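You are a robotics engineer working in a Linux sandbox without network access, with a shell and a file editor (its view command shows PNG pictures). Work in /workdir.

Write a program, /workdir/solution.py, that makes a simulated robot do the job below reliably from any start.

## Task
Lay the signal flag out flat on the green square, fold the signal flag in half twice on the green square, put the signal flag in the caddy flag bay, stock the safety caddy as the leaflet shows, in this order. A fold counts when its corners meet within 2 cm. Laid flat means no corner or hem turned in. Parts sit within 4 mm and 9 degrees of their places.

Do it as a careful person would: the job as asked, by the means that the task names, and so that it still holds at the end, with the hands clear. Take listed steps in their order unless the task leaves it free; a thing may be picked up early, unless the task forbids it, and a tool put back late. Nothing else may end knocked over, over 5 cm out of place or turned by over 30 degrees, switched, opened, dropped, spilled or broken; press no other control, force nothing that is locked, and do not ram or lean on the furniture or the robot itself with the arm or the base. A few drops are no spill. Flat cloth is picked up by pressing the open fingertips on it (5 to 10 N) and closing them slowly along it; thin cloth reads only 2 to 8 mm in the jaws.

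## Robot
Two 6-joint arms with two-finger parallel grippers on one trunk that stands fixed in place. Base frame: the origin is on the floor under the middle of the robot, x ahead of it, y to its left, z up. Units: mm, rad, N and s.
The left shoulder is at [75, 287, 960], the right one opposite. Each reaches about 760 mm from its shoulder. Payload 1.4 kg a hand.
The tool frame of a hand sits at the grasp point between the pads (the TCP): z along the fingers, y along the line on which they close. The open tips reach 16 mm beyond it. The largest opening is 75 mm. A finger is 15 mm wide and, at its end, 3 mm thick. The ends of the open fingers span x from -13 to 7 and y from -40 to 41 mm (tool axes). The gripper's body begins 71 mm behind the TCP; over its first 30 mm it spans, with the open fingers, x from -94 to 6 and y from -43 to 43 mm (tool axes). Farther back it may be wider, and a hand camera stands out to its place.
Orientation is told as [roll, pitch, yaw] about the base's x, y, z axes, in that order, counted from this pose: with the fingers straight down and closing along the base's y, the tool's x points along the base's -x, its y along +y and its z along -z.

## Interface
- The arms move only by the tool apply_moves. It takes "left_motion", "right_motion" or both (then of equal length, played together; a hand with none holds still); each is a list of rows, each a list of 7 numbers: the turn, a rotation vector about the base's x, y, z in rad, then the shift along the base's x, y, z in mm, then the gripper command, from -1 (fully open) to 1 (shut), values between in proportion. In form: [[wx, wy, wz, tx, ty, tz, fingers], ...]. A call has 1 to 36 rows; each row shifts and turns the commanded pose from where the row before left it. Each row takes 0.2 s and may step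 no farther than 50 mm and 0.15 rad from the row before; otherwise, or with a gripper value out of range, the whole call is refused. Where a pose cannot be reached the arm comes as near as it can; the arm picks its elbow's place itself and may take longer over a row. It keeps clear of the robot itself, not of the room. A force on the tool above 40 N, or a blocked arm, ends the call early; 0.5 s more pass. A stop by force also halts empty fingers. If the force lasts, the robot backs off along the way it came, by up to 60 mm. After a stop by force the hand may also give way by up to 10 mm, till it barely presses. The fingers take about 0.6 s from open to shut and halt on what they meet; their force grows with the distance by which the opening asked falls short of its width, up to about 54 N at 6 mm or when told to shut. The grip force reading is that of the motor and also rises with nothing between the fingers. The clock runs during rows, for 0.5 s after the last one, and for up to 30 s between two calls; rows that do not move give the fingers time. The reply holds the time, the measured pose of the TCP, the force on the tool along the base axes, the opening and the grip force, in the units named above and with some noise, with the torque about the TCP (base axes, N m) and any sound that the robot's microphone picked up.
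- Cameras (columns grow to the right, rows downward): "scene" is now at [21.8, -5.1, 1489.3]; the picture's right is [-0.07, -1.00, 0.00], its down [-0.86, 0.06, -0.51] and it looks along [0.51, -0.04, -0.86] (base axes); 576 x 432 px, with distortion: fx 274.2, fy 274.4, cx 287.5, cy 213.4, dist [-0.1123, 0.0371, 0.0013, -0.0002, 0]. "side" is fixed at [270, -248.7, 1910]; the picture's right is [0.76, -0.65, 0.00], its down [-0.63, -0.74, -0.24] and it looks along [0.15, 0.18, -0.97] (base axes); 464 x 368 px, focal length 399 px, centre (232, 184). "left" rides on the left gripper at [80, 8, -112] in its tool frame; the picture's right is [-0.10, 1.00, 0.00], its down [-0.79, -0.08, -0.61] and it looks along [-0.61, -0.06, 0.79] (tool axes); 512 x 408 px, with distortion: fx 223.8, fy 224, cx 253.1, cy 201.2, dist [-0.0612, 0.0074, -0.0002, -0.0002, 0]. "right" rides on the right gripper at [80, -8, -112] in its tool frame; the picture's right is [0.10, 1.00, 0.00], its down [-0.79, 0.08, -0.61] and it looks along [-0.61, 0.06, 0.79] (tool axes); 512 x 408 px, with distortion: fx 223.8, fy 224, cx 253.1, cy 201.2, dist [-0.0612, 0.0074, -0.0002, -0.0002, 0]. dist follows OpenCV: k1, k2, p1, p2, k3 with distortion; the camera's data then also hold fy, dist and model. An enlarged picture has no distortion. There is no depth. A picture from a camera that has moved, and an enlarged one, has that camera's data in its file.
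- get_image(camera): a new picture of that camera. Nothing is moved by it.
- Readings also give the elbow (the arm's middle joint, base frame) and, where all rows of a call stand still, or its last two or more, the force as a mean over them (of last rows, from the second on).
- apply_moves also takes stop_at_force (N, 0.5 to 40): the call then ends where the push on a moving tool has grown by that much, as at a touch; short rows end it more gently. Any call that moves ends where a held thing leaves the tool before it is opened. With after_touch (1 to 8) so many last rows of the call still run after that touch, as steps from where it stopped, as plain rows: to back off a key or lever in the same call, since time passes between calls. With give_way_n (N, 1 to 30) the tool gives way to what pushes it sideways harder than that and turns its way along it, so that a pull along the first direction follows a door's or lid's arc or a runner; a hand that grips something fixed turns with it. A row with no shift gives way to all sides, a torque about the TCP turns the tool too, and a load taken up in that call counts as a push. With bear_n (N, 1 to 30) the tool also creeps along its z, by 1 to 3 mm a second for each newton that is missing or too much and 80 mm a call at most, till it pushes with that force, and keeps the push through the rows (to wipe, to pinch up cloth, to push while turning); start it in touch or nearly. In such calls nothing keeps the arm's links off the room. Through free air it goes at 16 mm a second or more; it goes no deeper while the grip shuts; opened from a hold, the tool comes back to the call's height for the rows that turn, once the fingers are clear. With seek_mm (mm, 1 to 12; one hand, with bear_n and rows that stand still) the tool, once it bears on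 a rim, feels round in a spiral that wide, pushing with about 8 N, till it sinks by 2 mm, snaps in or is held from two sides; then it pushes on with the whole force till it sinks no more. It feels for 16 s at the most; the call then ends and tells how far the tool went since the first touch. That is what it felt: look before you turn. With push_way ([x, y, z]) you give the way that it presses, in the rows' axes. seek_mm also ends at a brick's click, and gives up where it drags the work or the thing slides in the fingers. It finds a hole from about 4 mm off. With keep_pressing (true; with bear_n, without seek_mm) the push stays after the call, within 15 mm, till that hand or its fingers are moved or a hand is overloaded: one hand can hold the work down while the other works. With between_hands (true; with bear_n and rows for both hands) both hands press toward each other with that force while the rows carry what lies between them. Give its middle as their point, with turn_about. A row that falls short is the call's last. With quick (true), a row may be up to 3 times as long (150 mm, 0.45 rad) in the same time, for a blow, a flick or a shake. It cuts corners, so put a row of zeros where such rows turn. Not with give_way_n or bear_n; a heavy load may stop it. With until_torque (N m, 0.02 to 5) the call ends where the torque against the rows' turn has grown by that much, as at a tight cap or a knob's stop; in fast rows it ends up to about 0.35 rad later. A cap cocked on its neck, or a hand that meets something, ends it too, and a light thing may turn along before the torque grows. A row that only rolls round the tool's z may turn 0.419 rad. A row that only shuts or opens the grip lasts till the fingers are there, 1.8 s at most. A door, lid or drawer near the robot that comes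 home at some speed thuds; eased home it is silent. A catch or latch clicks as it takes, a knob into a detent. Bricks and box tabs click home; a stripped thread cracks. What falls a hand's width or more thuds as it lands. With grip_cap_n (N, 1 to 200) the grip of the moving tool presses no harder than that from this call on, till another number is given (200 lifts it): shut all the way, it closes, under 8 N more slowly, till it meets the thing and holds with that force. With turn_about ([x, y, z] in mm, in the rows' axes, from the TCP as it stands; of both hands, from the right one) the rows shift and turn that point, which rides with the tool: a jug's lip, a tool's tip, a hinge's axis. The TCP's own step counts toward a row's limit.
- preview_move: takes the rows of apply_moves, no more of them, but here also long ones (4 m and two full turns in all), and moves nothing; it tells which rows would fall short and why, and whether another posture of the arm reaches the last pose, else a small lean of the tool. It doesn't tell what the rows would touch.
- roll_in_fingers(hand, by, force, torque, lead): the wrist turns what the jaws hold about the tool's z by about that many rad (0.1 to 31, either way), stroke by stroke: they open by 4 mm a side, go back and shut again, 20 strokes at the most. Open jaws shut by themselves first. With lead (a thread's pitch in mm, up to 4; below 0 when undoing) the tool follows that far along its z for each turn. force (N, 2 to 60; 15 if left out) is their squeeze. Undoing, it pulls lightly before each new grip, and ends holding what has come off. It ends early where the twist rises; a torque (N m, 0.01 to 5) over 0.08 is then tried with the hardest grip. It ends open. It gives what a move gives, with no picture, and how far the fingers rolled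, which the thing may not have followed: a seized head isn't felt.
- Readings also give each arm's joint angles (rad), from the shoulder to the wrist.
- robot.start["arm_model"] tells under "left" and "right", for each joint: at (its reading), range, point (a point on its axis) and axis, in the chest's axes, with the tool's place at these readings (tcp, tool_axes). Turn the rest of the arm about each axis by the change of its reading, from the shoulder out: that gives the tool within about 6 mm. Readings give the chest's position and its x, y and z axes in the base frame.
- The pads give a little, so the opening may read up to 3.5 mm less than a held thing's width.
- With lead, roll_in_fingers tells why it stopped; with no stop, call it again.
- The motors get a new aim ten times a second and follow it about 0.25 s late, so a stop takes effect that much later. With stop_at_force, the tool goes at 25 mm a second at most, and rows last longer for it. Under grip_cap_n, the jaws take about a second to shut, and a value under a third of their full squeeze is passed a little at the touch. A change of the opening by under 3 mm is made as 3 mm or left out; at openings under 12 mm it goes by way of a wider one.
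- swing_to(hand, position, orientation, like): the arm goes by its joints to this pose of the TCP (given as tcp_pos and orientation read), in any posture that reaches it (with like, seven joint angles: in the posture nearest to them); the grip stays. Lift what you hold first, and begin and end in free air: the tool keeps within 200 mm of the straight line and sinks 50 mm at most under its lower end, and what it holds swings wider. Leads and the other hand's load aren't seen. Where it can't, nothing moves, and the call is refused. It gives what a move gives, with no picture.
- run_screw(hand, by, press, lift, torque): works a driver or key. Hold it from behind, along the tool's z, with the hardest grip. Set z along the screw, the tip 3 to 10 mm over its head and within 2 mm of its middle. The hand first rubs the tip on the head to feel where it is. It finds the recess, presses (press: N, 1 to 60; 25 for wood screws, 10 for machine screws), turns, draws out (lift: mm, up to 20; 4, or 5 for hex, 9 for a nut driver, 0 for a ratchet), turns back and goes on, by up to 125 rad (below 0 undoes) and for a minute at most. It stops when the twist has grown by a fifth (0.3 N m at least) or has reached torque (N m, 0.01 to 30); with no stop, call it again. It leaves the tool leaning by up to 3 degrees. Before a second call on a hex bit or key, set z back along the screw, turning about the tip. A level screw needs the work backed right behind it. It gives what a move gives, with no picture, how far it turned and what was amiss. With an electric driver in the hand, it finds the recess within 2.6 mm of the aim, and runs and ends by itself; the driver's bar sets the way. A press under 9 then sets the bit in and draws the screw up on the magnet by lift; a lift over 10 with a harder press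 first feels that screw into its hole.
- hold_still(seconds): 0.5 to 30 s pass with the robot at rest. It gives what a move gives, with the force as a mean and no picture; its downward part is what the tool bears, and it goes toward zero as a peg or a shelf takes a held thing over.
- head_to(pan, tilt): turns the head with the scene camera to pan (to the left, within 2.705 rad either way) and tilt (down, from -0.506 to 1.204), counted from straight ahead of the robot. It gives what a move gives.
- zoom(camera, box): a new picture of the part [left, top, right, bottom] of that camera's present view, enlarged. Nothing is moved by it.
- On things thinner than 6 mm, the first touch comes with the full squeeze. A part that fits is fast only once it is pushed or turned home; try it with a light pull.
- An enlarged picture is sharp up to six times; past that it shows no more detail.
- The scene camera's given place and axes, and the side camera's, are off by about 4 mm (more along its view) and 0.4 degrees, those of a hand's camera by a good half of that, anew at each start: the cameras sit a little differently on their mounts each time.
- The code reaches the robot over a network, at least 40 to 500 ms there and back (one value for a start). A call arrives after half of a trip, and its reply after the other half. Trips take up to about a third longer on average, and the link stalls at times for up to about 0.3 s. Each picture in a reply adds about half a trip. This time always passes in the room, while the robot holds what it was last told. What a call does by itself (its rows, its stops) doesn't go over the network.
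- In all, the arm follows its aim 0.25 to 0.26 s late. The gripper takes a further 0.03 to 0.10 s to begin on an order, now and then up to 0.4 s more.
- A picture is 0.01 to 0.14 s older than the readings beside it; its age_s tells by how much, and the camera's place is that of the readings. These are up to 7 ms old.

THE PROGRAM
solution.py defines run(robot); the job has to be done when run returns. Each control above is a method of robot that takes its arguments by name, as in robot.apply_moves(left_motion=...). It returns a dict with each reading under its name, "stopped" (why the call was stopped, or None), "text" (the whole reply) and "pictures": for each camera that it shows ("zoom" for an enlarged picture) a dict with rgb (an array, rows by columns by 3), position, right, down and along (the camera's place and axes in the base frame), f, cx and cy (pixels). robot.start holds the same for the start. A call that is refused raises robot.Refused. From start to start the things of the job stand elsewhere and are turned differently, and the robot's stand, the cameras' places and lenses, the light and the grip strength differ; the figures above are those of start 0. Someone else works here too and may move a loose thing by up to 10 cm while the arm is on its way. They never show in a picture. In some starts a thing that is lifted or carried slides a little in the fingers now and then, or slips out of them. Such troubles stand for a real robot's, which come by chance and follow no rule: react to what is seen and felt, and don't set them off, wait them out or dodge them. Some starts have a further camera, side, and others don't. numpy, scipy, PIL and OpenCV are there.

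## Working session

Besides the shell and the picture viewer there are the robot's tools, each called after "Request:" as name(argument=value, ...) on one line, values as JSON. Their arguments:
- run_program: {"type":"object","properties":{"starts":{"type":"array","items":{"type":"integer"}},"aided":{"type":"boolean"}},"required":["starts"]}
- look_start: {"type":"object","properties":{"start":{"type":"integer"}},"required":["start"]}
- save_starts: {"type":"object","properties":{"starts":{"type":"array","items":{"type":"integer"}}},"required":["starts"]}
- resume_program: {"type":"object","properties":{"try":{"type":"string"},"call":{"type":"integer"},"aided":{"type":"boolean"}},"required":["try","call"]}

Start 0 reads:
clock: 0.0
left_tcp_pos: [260.6, 75.8, 1012.3]
left_orientation: [-0.002, 0.011, -0.012]
left_wrist_force: [-0.7, -0.1, -0.1]
left_ft_torque: [0.01, 0.04, -0.02]
left_finger_gap: 75.0
left_grip_force: 0.1
left_joint angles: [0.74, 0.244, 0.0, 1.422, 1.482, 1.564, 0.728]
left_elbow: [121.9, 243.1, 1216.0]
right_tcp_pos: [234.5, -490.1, 1017.2]
right_orientation: [-0.01, -0.002, -0.011]
right_wrist_force: [-0.8, 0.5, -0.4]
right_ft_torque: [0.0, 0.01, -0.02]
right_finger_gap: 75.0
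right_grip_force: 0.1
right_joint angles: [-0.712, 0.068, 0.0, 1.607, 1.457, 1.578, -0.702]
right_elbow: [89.2, -324.9, 1223.0]
chest position: [0.1, -0.0, 960.0]
chest axes: [[1.0, -0.0004, 0.0], [0.0004, 1.0, 0.0], [0.0, 0.0, 1.0]]
head pan, tilt: [-0.075, 1.035]
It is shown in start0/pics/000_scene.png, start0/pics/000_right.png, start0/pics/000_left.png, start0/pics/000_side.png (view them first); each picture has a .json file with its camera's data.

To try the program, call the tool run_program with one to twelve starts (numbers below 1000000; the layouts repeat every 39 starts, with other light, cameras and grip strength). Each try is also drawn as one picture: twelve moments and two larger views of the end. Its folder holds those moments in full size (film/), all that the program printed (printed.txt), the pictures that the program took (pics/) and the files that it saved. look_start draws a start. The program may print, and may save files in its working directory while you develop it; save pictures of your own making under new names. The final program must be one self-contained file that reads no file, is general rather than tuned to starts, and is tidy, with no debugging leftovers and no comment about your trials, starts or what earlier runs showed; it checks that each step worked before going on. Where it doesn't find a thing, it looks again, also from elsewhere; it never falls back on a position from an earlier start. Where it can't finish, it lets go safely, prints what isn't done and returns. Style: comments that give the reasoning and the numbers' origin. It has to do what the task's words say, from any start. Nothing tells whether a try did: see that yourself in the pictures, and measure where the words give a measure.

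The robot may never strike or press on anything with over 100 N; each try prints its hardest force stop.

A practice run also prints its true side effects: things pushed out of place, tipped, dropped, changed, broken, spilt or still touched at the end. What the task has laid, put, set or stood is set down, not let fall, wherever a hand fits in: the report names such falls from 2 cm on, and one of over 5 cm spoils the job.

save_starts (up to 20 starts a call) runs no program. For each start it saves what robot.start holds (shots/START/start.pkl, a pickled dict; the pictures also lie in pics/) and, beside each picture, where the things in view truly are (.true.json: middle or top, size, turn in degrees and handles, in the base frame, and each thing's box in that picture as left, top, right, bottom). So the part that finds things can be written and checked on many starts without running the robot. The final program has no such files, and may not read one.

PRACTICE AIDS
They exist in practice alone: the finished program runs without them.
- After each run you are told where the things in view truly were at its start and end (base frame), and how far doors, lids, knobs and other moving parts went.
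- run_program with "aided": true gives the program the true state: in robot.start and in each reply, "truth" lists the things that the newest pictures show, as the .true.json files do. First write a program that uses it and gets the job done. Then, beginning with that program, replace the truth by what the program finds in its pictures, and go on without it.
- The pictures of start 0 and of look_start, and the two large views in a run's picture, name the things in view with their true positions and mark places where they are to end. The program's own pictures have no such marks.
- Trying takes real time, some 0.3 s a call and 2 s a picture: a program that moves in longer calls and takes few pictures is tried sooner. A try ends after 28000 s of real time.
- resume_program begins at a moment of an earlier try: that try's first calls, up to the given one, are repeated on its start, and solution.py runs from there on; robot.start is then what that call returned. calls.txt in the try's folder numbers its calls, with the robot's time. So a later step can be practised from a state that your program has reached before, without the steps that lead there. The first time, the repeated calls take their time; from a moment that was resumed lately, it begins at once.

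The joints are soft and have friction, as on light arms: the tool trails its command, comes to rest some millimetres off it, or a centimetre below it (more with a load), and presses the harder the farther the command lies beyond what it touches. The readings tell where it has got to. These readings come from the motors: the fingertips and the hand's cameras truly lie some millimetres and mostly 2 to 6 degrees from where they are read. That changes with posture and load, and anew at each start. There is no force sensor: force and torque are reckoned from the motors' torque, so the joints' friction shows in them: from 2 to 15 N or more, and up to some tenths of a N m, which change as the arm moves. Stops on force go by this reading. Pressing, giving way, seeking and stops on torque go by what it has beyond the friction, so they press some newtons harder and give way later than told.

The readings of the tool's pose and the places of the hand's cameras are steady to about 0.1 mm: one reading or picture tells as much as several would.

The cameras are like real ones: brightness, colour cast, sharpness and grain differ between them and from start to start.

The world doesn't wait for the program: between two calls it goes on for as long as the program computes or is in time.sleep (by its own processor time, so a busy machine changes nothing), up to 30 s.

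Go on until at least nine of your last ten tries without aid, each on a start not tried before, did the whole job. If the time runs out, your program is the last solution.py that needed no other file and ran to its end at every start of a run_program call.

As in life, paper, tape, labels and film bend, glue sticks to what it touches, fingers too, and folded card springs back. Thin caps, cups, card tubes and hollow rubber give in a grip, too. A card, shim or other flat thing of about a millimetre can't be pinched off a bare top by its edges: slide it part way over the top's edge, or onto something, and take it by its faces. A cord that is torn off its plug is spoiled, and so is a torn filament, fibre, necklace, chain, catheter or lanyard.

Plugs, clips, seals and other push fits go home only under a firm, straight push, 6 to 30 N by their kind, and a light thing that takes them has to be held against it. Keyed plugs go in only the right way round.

```bash
cd /workdir; ls -laR . | head -50; for f in start0/pics/*.json; do echo $f; cat $f; echo; done; nproc; free -g; python3 -c "import numpy, scipy, cv2, PIL; print(numpy.__version__, scipy.__version__, cv2.__version__, PIL.__version__)"; python3 --version
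```

```text
.:
total 16
drwxr-xr-x  4 agent agent 4096 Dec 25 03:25 .
drwxr-xr-x 22 root  root  4096 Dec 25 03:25 ..
drwxr-xr-x  2 agent agent 4096 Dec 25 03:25 pics
drwxr-xr-x  3 agent agent 4096 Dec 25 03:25 start0

./pics:
total 8
drwxr-xr-x 2 agent agent 4096 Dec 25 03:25 .
drwxr-xr-x 4 agent agent 4096 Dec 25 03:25 ..

./start0:
total 12
drwxr-xr-x 3 agent agent 4096 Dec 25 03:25 .
drwxr-xr-x 4 agent agent 4096 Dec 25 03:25 ..
drwxr-xr-x 2 agent agent 4096 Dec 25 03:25 pics

./start0/pics:
total 1252
drwxr-xr-x 2 agent agent   4096 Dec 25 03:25 .
drwxr-xr-x 3 agent agent   4096 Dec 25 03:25 ..
-rw-r--r-- 1 agent agent    277 Jan  1  1970 000_left.json
-rw-r--r-- 1 agent agent 280014 Jan  1  1970 000_left.png
-rw-r--r-- 1 agent agent    278 Jan  1  1970 000_right.json
-rw-r--r-- 1 agent agent 320185 Jan  1  1970 000_right.png
-rw-r--r-- 1 agent agent    274 Jan  1  1970 000_scene.json
-rw-r--r-- 1 agent agent 350814 Jan  1  1970 000_scene.png
-rw-r--r-- 1 agent agent    197 Jan  1  1970 000_side.json
-rw-r--r-- 1 agent agent 295205 Jan  1  1970 000_side.png
start0/pics/000_left.json
{"position": [181.9, 84.4, 1124.9], "right": [0.1091, 0.9941, -0.0004], "down": [0.7915, -0.0867, 0.6049], "along": [0.6012, -0.0663, -0.7963], "f": 223.8, "cx": 253.1, "cy": 201.2, "fy": 224.0, "dist": [-0.0612, 0.0074, -0.0002, -0.0002, 0], "model": "radial", "age_s": 0.031}
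start0/pics/000_right.json
{"position": [155.2, -495.8, 1129.8], "right": [-0.0867, 0.9962, -0.0102], "down": [0.7864, 0.0748, 0.6133], "along": [0.6117, 0.0451, -0.7898], "f": 223.8, "cx": 253.1, "cy": 201.2, "fy": 224.0, "dist": [-0.0612, 0.0074, -0.0002, -0.0002, 0], "model": "radial", "age_s": 0.044}
start0/pics/000_scene.json
{"position": [21.8, -5.1, 1489.3], "right": [-0.0749, -0.9972, 0.0], "down": [-0.8578, 0.0644, -0.5099], "along": [0.5084, -0.0382, -0.8602], "f": 274.2, "cx": 287.5, "cy": 213.4, "fy": 274.4, "dist": [-0.1123, 0.0371, 0.0013, -0.0002, 0], "model": "radial", "age_s": 0.053}
start0/pics/000_side.json
{"position": [270.0, -248.7, 1910.0], "right": [0.7617, -0.6479, 0.0], "down": [-0.6292, -0.7397, -0.2387], "along": [0.1547, 0.1819, -0.9711], "f": 399.2, "cx": 232.0, "cy": 184.0, "age_s": 0.048}
2
               total        used        free      shared  buff/cache   available
Mem:               3           0           3           0           0           3
Swap:              0           0           0
2.3.5 1.16.1 4.12.0 12.3.0
Python 3.13.15
```

View /workdir/start0/pics/000_scene.png

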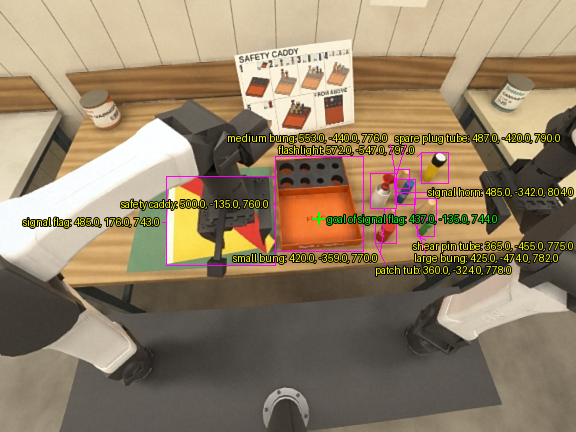

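View /workdir/start0/pics/000_right.png

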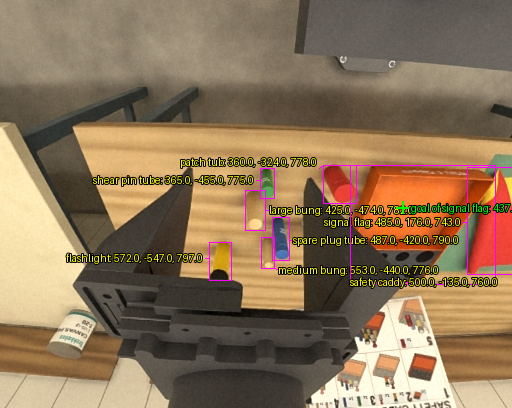

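View /workdir/start0/pics/000_left.png

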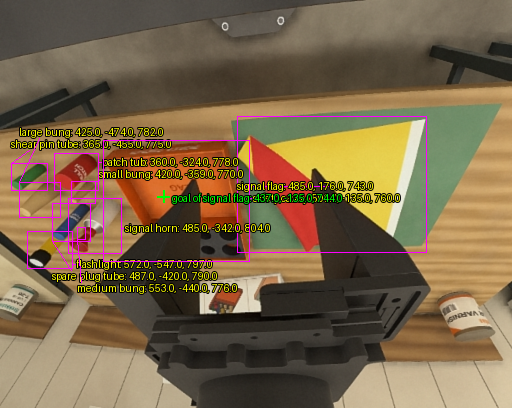

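View /workdir/start0/pics/000_side.png

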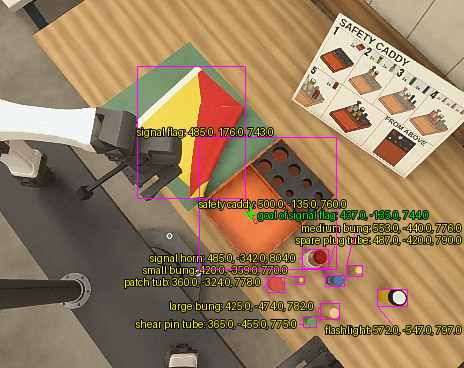

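Request:
save_starts(starts=[0,1,2,3,4,5,6,7,8,9,10,11,12,13,14,15,16,17,18,19])

```text
shots/0: start.pkl, pics/000_scene.true.json, pics/000_right.true.json, pics/000_left.true.json, pics/000_side.true.json
shots/1: start.pkl, pics/000_scene.true.json, pics/000_right.true.json, pics/000_left.true.json, pics/000_side.true.json
shots/2: start.pkl, pics/000_scene.true.json, pics/000_right.true.json, pics/000_left.true.json, pics/000_side.true.json
shots/3: start.pkl, pics/000_scene.true.json, pics/000_right.true.json, pics/000_left.true.json, pics/000_side.true.json
shots/4: start.pkl, pics/000_scene.true.json, pics/000_right.true.json, pics/000_left.true.json, pics/000_side.true.json
shots/5: start.pkl, pics/000_scene.true.json, pics/000_right.true.json, pics/000_left.true.json, pics/000_side.true.json
shots/6: start.pkl, pics/000_scene.true.json, pics/000_right.true.json, pics/000_left.true.json, pics/000_side.true.json
shots/7: start.pkl, pics/000_scene.true.json, pics/000_right.true.json, pics/000_left.true.json, pics/000_side.true.json
shots/8: start.pkl, pics/000_scene.true.json, pics/000_right.true.json, pics/000_left.true.json, pics/000_side.true.json
shots/9: start.pkl, pics/000_scene.true.json, pics/000_right.true.json, pics/000_left.true.json, pics/000_side.true.json
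shots/10: start.pkl, pics/000_scene.true.json, pics/000_right.true.json, pics/000_left.true.json, pics/000_side.true.json
shots/11: start.pkl, pics/000_scene.true.json, pics/000_right.true.json, pics/000_left.true.json, pics/000_side.true.json
shots/12: start.pkl, pics/000_scene.true.json, pics/000_right.true.json, pics/000_left.true.json, pics/000_side.true.json
shots/13: start.pkl, pics/000_scene.true.json, pics/000_right.true.json, pics/000_left.true.json, pics/000_side.true.json
shots/14: start.pkl, pics/000_scene.true.json, pics/000_right.true.json, pics/000_left.true.json, pics/000_side.true.json
shots/15: start.pkl, pics/000_scene.true.json, pics/000_right.true.json, pics/000_left.true.json, pics/000_side.true.json
shots/16: start.pkl, pics/000_scene.true.json, pics/000_right.true.json, pics/000_left.true.json, pics/000_side.true.json
shots/17: start.pkl, pics/000_scene.true.json, pics/000_right.true.json, pics/000_left.true.json, pics/000_side.true.json
shots/18: start.pkl, pics/000_scene.true.json, pics/000_right.true.json, pics/000_left.true.json, pics/000_side.true.json
shots/19: start.pkl, pics/000_scene.true.json, pics/000_right.true.json, pics/000_left.true.json, pics/000_side.true.json
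```

Request:
save_starts(starts=[20,21,22,23,24,25,26,27,28,29,30,31,32,33,34,35,36,37,38,39])

```text
shots/20: start.pkl, pics/000_scene.true.json, pics/000_right.true.json, pics/000_left.true.json, pics/000_side.true.json
shots/21: start.pkl, pics/000_scene.true.json, pics/000_right.true.json, pics/000_left.true.json, pics/000_side.true.json
shots/22: start.pkl, pics/000_scene.true.json, pics/000_right.true.json, pics/000_left.true.json, pics/000_side.true.json
shots/23: start.pkl, pics/000_scene.true.json, pics/000_right.true.json, pics/000_left.true.json, pics/000_side.true.json
shots/24: start.pkl, pics/000_scene.true.json, pics/000_right.true.json, pics/000_left.true.json, pics/000_side.true.json
shots/25: start.pkl, pics/000_scene.true.json, pics/000_right.true.json, pics/000_left.true.json, pics/000_side.true.json
shots/26: start.pkl, pics/000_scene.true.json, pics/000_right.true.json, pics/000_left.true.json, pics/000_side.true.json
shots/27: start.pkl, pics/000_scene.true.json, pics/000_right.true.json, pics/000_left.true.json, pics/000_side.true.json
shots/28: start.pkl, pics/000_scene.true.json, pics/000_right.true.json, pics/000_left.true.json, pics/000_side.true.json
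shots/29: start.pkl, pics/000_scene.true.json, pics/000_right.true.json, pics/000_left.true.json, pics/000_side.true.json
shots/30: start.pkl, pics/000_scene.true.json, pics/000_right.true.json, pics/000_left.true.json, pics/000_side.true.json
shots/31: start.pkl, pics/000_scene.true.json, pics/000_right.true.json, pics/000_left.true.json, pics/000_side.true.json
shots/32: start.pkl, pics/000_scene.true.json, pics/000_right.true.json, pics/000_left.true.json, pics/000_side.true.json
shots/33: start.pkl, pics/000_scene.true.json, pics/000_right.true.json, pics/000_left.true.json, pics/000_side.true.json
shots/34: start.pkl, pics/000_scene.true.json, pics/000_right.true.json, pics/000_left.true.json, pics/000_side.true.json
shots/35: start.pkl, pics/000_scene.true.json, pics/000_right.true.json, pics/000_left.true.json, pics/000_side.true.json
shots/36: start.pkl, pics/000_scene.true.json, pics/000_right.true.json, pics/000_left.true.json, pics/000_side.true.json
shots/37: start.pkl, pics/000_scene.true.json, pics/000_right.true.json, pics/000_left.true.json, pics/000_side.true.json
shots/38: start.pkl, pics/000_scene.true.json, pics/000_right.true.json, pics/000_left.true.json, pics/000_side.true.json
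shots/39: start.pkl, pics/000_scene.true.json, pics/000_right.true.json, pics/000_left.true.json, pics/000_side.true.json
```

```bash
cd /workdir; ls -R shots/0; cat shots/0/pics/000_scene.true.json; echo; python3 -c "
import pickle
d=pickle.load(open('shots/0/start.pkl','rb'))
for k,v in d.items():
    if k=='pictures':
        for c,p in v.items(): print(c,{a:(b if a!='rgb' else b.shape) for a,b in p.items()})
    else: print(k,':',v)
"
```

```text
shots/0:
pics
start.pkl

shots/0/pics:
000_left.json
000_left.png
000_left.true.json
000_right.json
000_right.png
000_right.true.json
000_scene.json
000_scene.png
000_scene.true.json
000_side.json
000_side.png
000_side.true.json
{"time_s": 0.0, "things": [{"name": "signal flag", "centre": [485.0, 176.0, 743.0], "corners": [[355.0, 7.0, 756.0], [647.0, 133.0, 755.0], [629.0, 351.0, 740.0], [326.0, 320.0, 740.0]], "top_z": 769.0, "own_corners": [[326.0, 320.0, 740.0], [334.0, 25.0, 740.0], [550.0, 239.0, 741.0], [629.0, 351.0, 740.0]], "lies_open": 0.74, "box": [166, 176, 275, 265]}, {"name": "green square", "top": [485.0, 215.0, 740.0], "size": [440.0, 360.0], "yaw": -90.0}, {"name": "caddy flag bay", "top": [437.0, -135.0, 744.0], "size": [224.0, 184.0], "yaw": -90.0}, {"name": "signal horn", "centre": [485.0, -342.0, 804.0], "size": [47.0, 46.0, 128.0], "yaw": 43.0, "tilt": 0, "foot_top_z": [740.0, 868.0], "box": [370, 173, 396, 208]}, {"name": "flashlight", "centre": [572.0, -547.0, 797.0], "size": [42.0, 42.0, 114.0], "yaw": 57.0, "tilt": 0, "foot_top_z": [740.0, 854.0], "box": [421, 152, 448, 183]}, {"name": "spare plug tube", "centre": [487.0, -420.0, 790.0], "size": [27.0, 26.0, 100.0], "yaw": -137.0, "tilt": 0, "foot_top_z": [740.0, 840.0], "box": [395, 179, 415, 204]}, {"name": "shear pin tube", "centre": [365.0, -455.0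, 775.0], "size": [23.0, 22.0, 70.0], "yaw": -53.0, "tilt": 0, "foot_top_z": [740.0, 810.0], "box": [417, 219, 434, 236]}, {"name": "large bung", "centre": [425.0, -474.0, 782.0], "size": [41.0, 41.0, 85.0], "yaw": 18.0, "tilt": 0, "foot_top_z": [740.0, 825.0], "box": [414, 198, 436, 221]}, {"name": "medium bung", "centre": [553.0, -440.0, 776.0], "size": [31.0, 31.0, 72.0], "yaw": -125.0, "tilt": 0, "foot_top_z": [740.0, 812.0], "box": [394, 169, 409, 188]}, {"name": "small bung", "centre": [420.0, -359.0, 770.0], "size": [21.0, 21.0, 60.0], "yaw": -109.0, "tilt": 0, "foot_top_z": [740.0, 800.0], "box": [384, 208, 395, 220]}, {"name": "patch tub", "centre": [360.0, -324.0, 778.0], "size": [38.0, 37.0, 76.0], "yaw": -177.0, "tilt": 0, "foot_top_z": [740.0, 816.0], "box": [375, 220, 396, 243]}, {"name": "safety caddy", "centre": [500.0, -135.0, 760.0], "size": [234.0, 320.0, 40.0], "yaw": -90.0, "tilt": 0, "foot_top_z": [740.0, 780.0], "box": [275, 156, 363, 251]}]}
stopped : None
text : clock: 0.0
left_tcp_pos: [260.6, 75.8, 1012.3]
left_orientation: [-0.002, 0.011, -0.012]
left_wrist_force: [-0.7, -0.1, -0.1]
left_ft_torque: [0.01, 0.04, -0.02]
left_finger_gap: 75.0
left_grip_force: 0.1
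left_joint angles: [0.74, 0.244, 0.0, 1.422, 1.482, 1.564, 0.728]
left_elbow: [121.9, 243.1, 1216.0]
right_tcp_pos: [234.5, -490.1, 1017.2]
right_orientation: [-0.01, -0.002, -0.011]
right_wrist_force: [-0.8, 0.5, -0.4]
right_ft_torque: [0.0, 0.01, -0.02]
right_finger_gap: 75.0
right_grip_force: 0.1
right_joint angles: [-0.712, 0.068, 0.0, 1.607, 1.457, 1.578, -0.702]
right_elbow: [89.2, -324.9, 1223.0]
chest position: [0.1, -0.0, 960.0]
chest axes: [[1.0, -0.0004, 0.0], [0.0004, 1.0, 0.0], [0.0, 0.0, 1.0]]
head pan, tilt: [-0.075, 1.035]
clock : 0.0
left_tcp_pos : [260.6, 75.8, 1012.3]
left_orientation : [-0.002, 0.011, -0.012]
left_wrist_force : [-0.7, -0.1, -0.1]
left_ft_torque : [0.01, 0.04, -0.02]
left_finger_gap : 75.0
left_grip_force : 0.1
left_joint angles : [0.74, 0.244, 0.0, 1.422, 1.482, 1.564, 0.728]
left_elbow : [121.9, 243.1, 1216.0]
right_tcp_pos : [234.5, -490.1, 1017.2]
right_orientation : [-0.01, -0.002, -0.011]
right_wrist_force : [-0.8, 0.5, -0.4]
right_ft_torque : [0.0, 0.01, -0.02]
right_finger_gap : 75.0
right_grip_force : 0.1
right_joint angles : [-0.712, 0.068, 0.0, 1.607, 1.457, 1.578, -0.702]
right_elbow : [89.2, -324.9, 1223.0]
chest position : [0.1, -0.0, 960.0]
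chest axes : [[1.0, -0.0004, 0.0], [0.0004, 1.0, 0.0], [0.0, 0.0, 1.0]]
head pan, tilt : [-0.075, 1.035]
scene {'position': array([  21.8,   -5.1, 1489.3]), 'right': array([-0.0749, -0.9972,  0.    ]), 'down': array([-0.8578,  0.0644, -0.5099]), 'along': array([ 0.5084, -0.0382, -0.8602]), 'f': 274.2, 'cx': 287.5, 'cy': 213.4, 'fy': 274.4, 'dist': array([-0.1123,  0.0371,  0.0013, -0.0002,  0.    ]), 'model': 'radial', 'age_s': 0.053, 'rgb': (432, 576, 3)}
right {'position': array([ 155.2, -495.8, 1129.8]), 'right': array([-0.0867,  0.9962, -0.0102]), 'down': array([0.7864, 0.0748, 0.6133]), 'along': array([ 0.6117,  0.0451, -0.7898]), 'f': 223.8, 'cx': 253.1, 'cy': 201.2, 'fy': 224.0, 'dist': array([-0.0612,  0.0074, -0.0002, -0.0002,  0.    ]), 'model': 'radial', 'age_s': 0.044, 'rgb': (408, 512, 3)}
left {'position': array([ 181.9,   84.4, 1124.9]), 'right': array([ 1.091e-01,  9.941e-01, -4.000e-04]), 'down': array([ 0.7915, -0.0867,  0.6049]), 'along': array([ 0.6012, -0.0663, -0.7963]), 'f': 223.8, 'cx': 253.1, 'cy': 201.2, 'fy': 224.0, 'dist': array([-0.0612,  0.0074, -0.0002, -0.0002,  0.    ]), 'model': 'radial', 'age_s': 0.031, 'rgb': (408, 512, 3)}
side {'position': array([ 270. , -248.7, 1910. ]), 'right': array([ 0.7617, -0.6479,  0.    ]), 'down': array([-0.6292, -0.7397, -0.2387]), 'along': array([ 0.1547,  0.1819, -0.9711]), 'f': 399.2, 'cx': 232.0, 'cy': 184.0, 'age_s': 0.048, 'rgb': (368, 464, 3)}
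arm_model : {'left': {'at': [0.73915, 0.24452, 0.0, 1.42262, 1.48109, 1.56347, 0.72815], 'range': [[-2.58309, 3.01942], [-1.53589, 2.05949], [0.0, 0.0], [0.03491, 3.05433], [-1.53589, 1.53589], [0.03491, 3.10669], [-2.05949, 2.05949]], 'point': [[60.0, 300.0, -40.9], [74.8, 286.5, 0.0], [74.8, 286.5, 0.0], [122.0, 243.4, 256.1], [306.5, 75.3, 292.3], [335.3, 49.0, 218.1], [305.8, 75.6, 183.0]], 'axis': [[0.0, 0.0, -1.0], [0.6737, 0.739, 0.0], [0.0, 0.0, 0.0], [0.6737, 0.739, 0.0], [0.6737, 0.739, 0.0], [0.739, -0.6737, -0.0065], [0.0098, 0.001, 1.0]], 'slides': [False, False, False, False, False, False, False], 'tcp': [260.5, 75.9, 52.4], 'tool_axes': [[-0.9999, 0.011, 0.0097], [0.011, 0.9999, -0.0011], [-0.0098, -0.001, -1.0]]}, 'right': {'at': [-0.71209, 0.06772, 0.0, 1.60762, 1.4577, 1.5783, -0.70197], 'range': [[-2.58309, 3.01942], [-1.53589, 2.05949], [0.0, 0.0], [0.03491, 3.05433], [-1.53589, 1.53589], [0.03491, 3.10669], [-2.05949, 2.05949]], 'point': [[60.0, -300.0, -40.9], [75.2, -313.1, 0.0], [75.2, -313.1, 0.0], [88.7, -324.7, 263.4], [277.8, -488.0, 297.5], [308.2, -514.3, 223.9], [278.4, -488.9, 188.2]], 'axis': [[0.0, 0.0, 1.0], [0.6535, 0.7569, 0.0], [0.0, 0.0, 0.0], [0.6535, 0.7569, 0.0], [0.6535, 0.7569, 0.0], [-0.7569, 0.6535, -0.0086], [0.0016, -0.0113, -0.9999]], 'slides': [False, False, False, False, False, False, False], 'tcp': [234.6, -489.9, 57.2], 'tool_axes': [[-0.9999, 0.0102, -0.0017], [0.0102, 0.9999, -0.0113], [0.0016, -0.0113, -0.9999]]}}
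```

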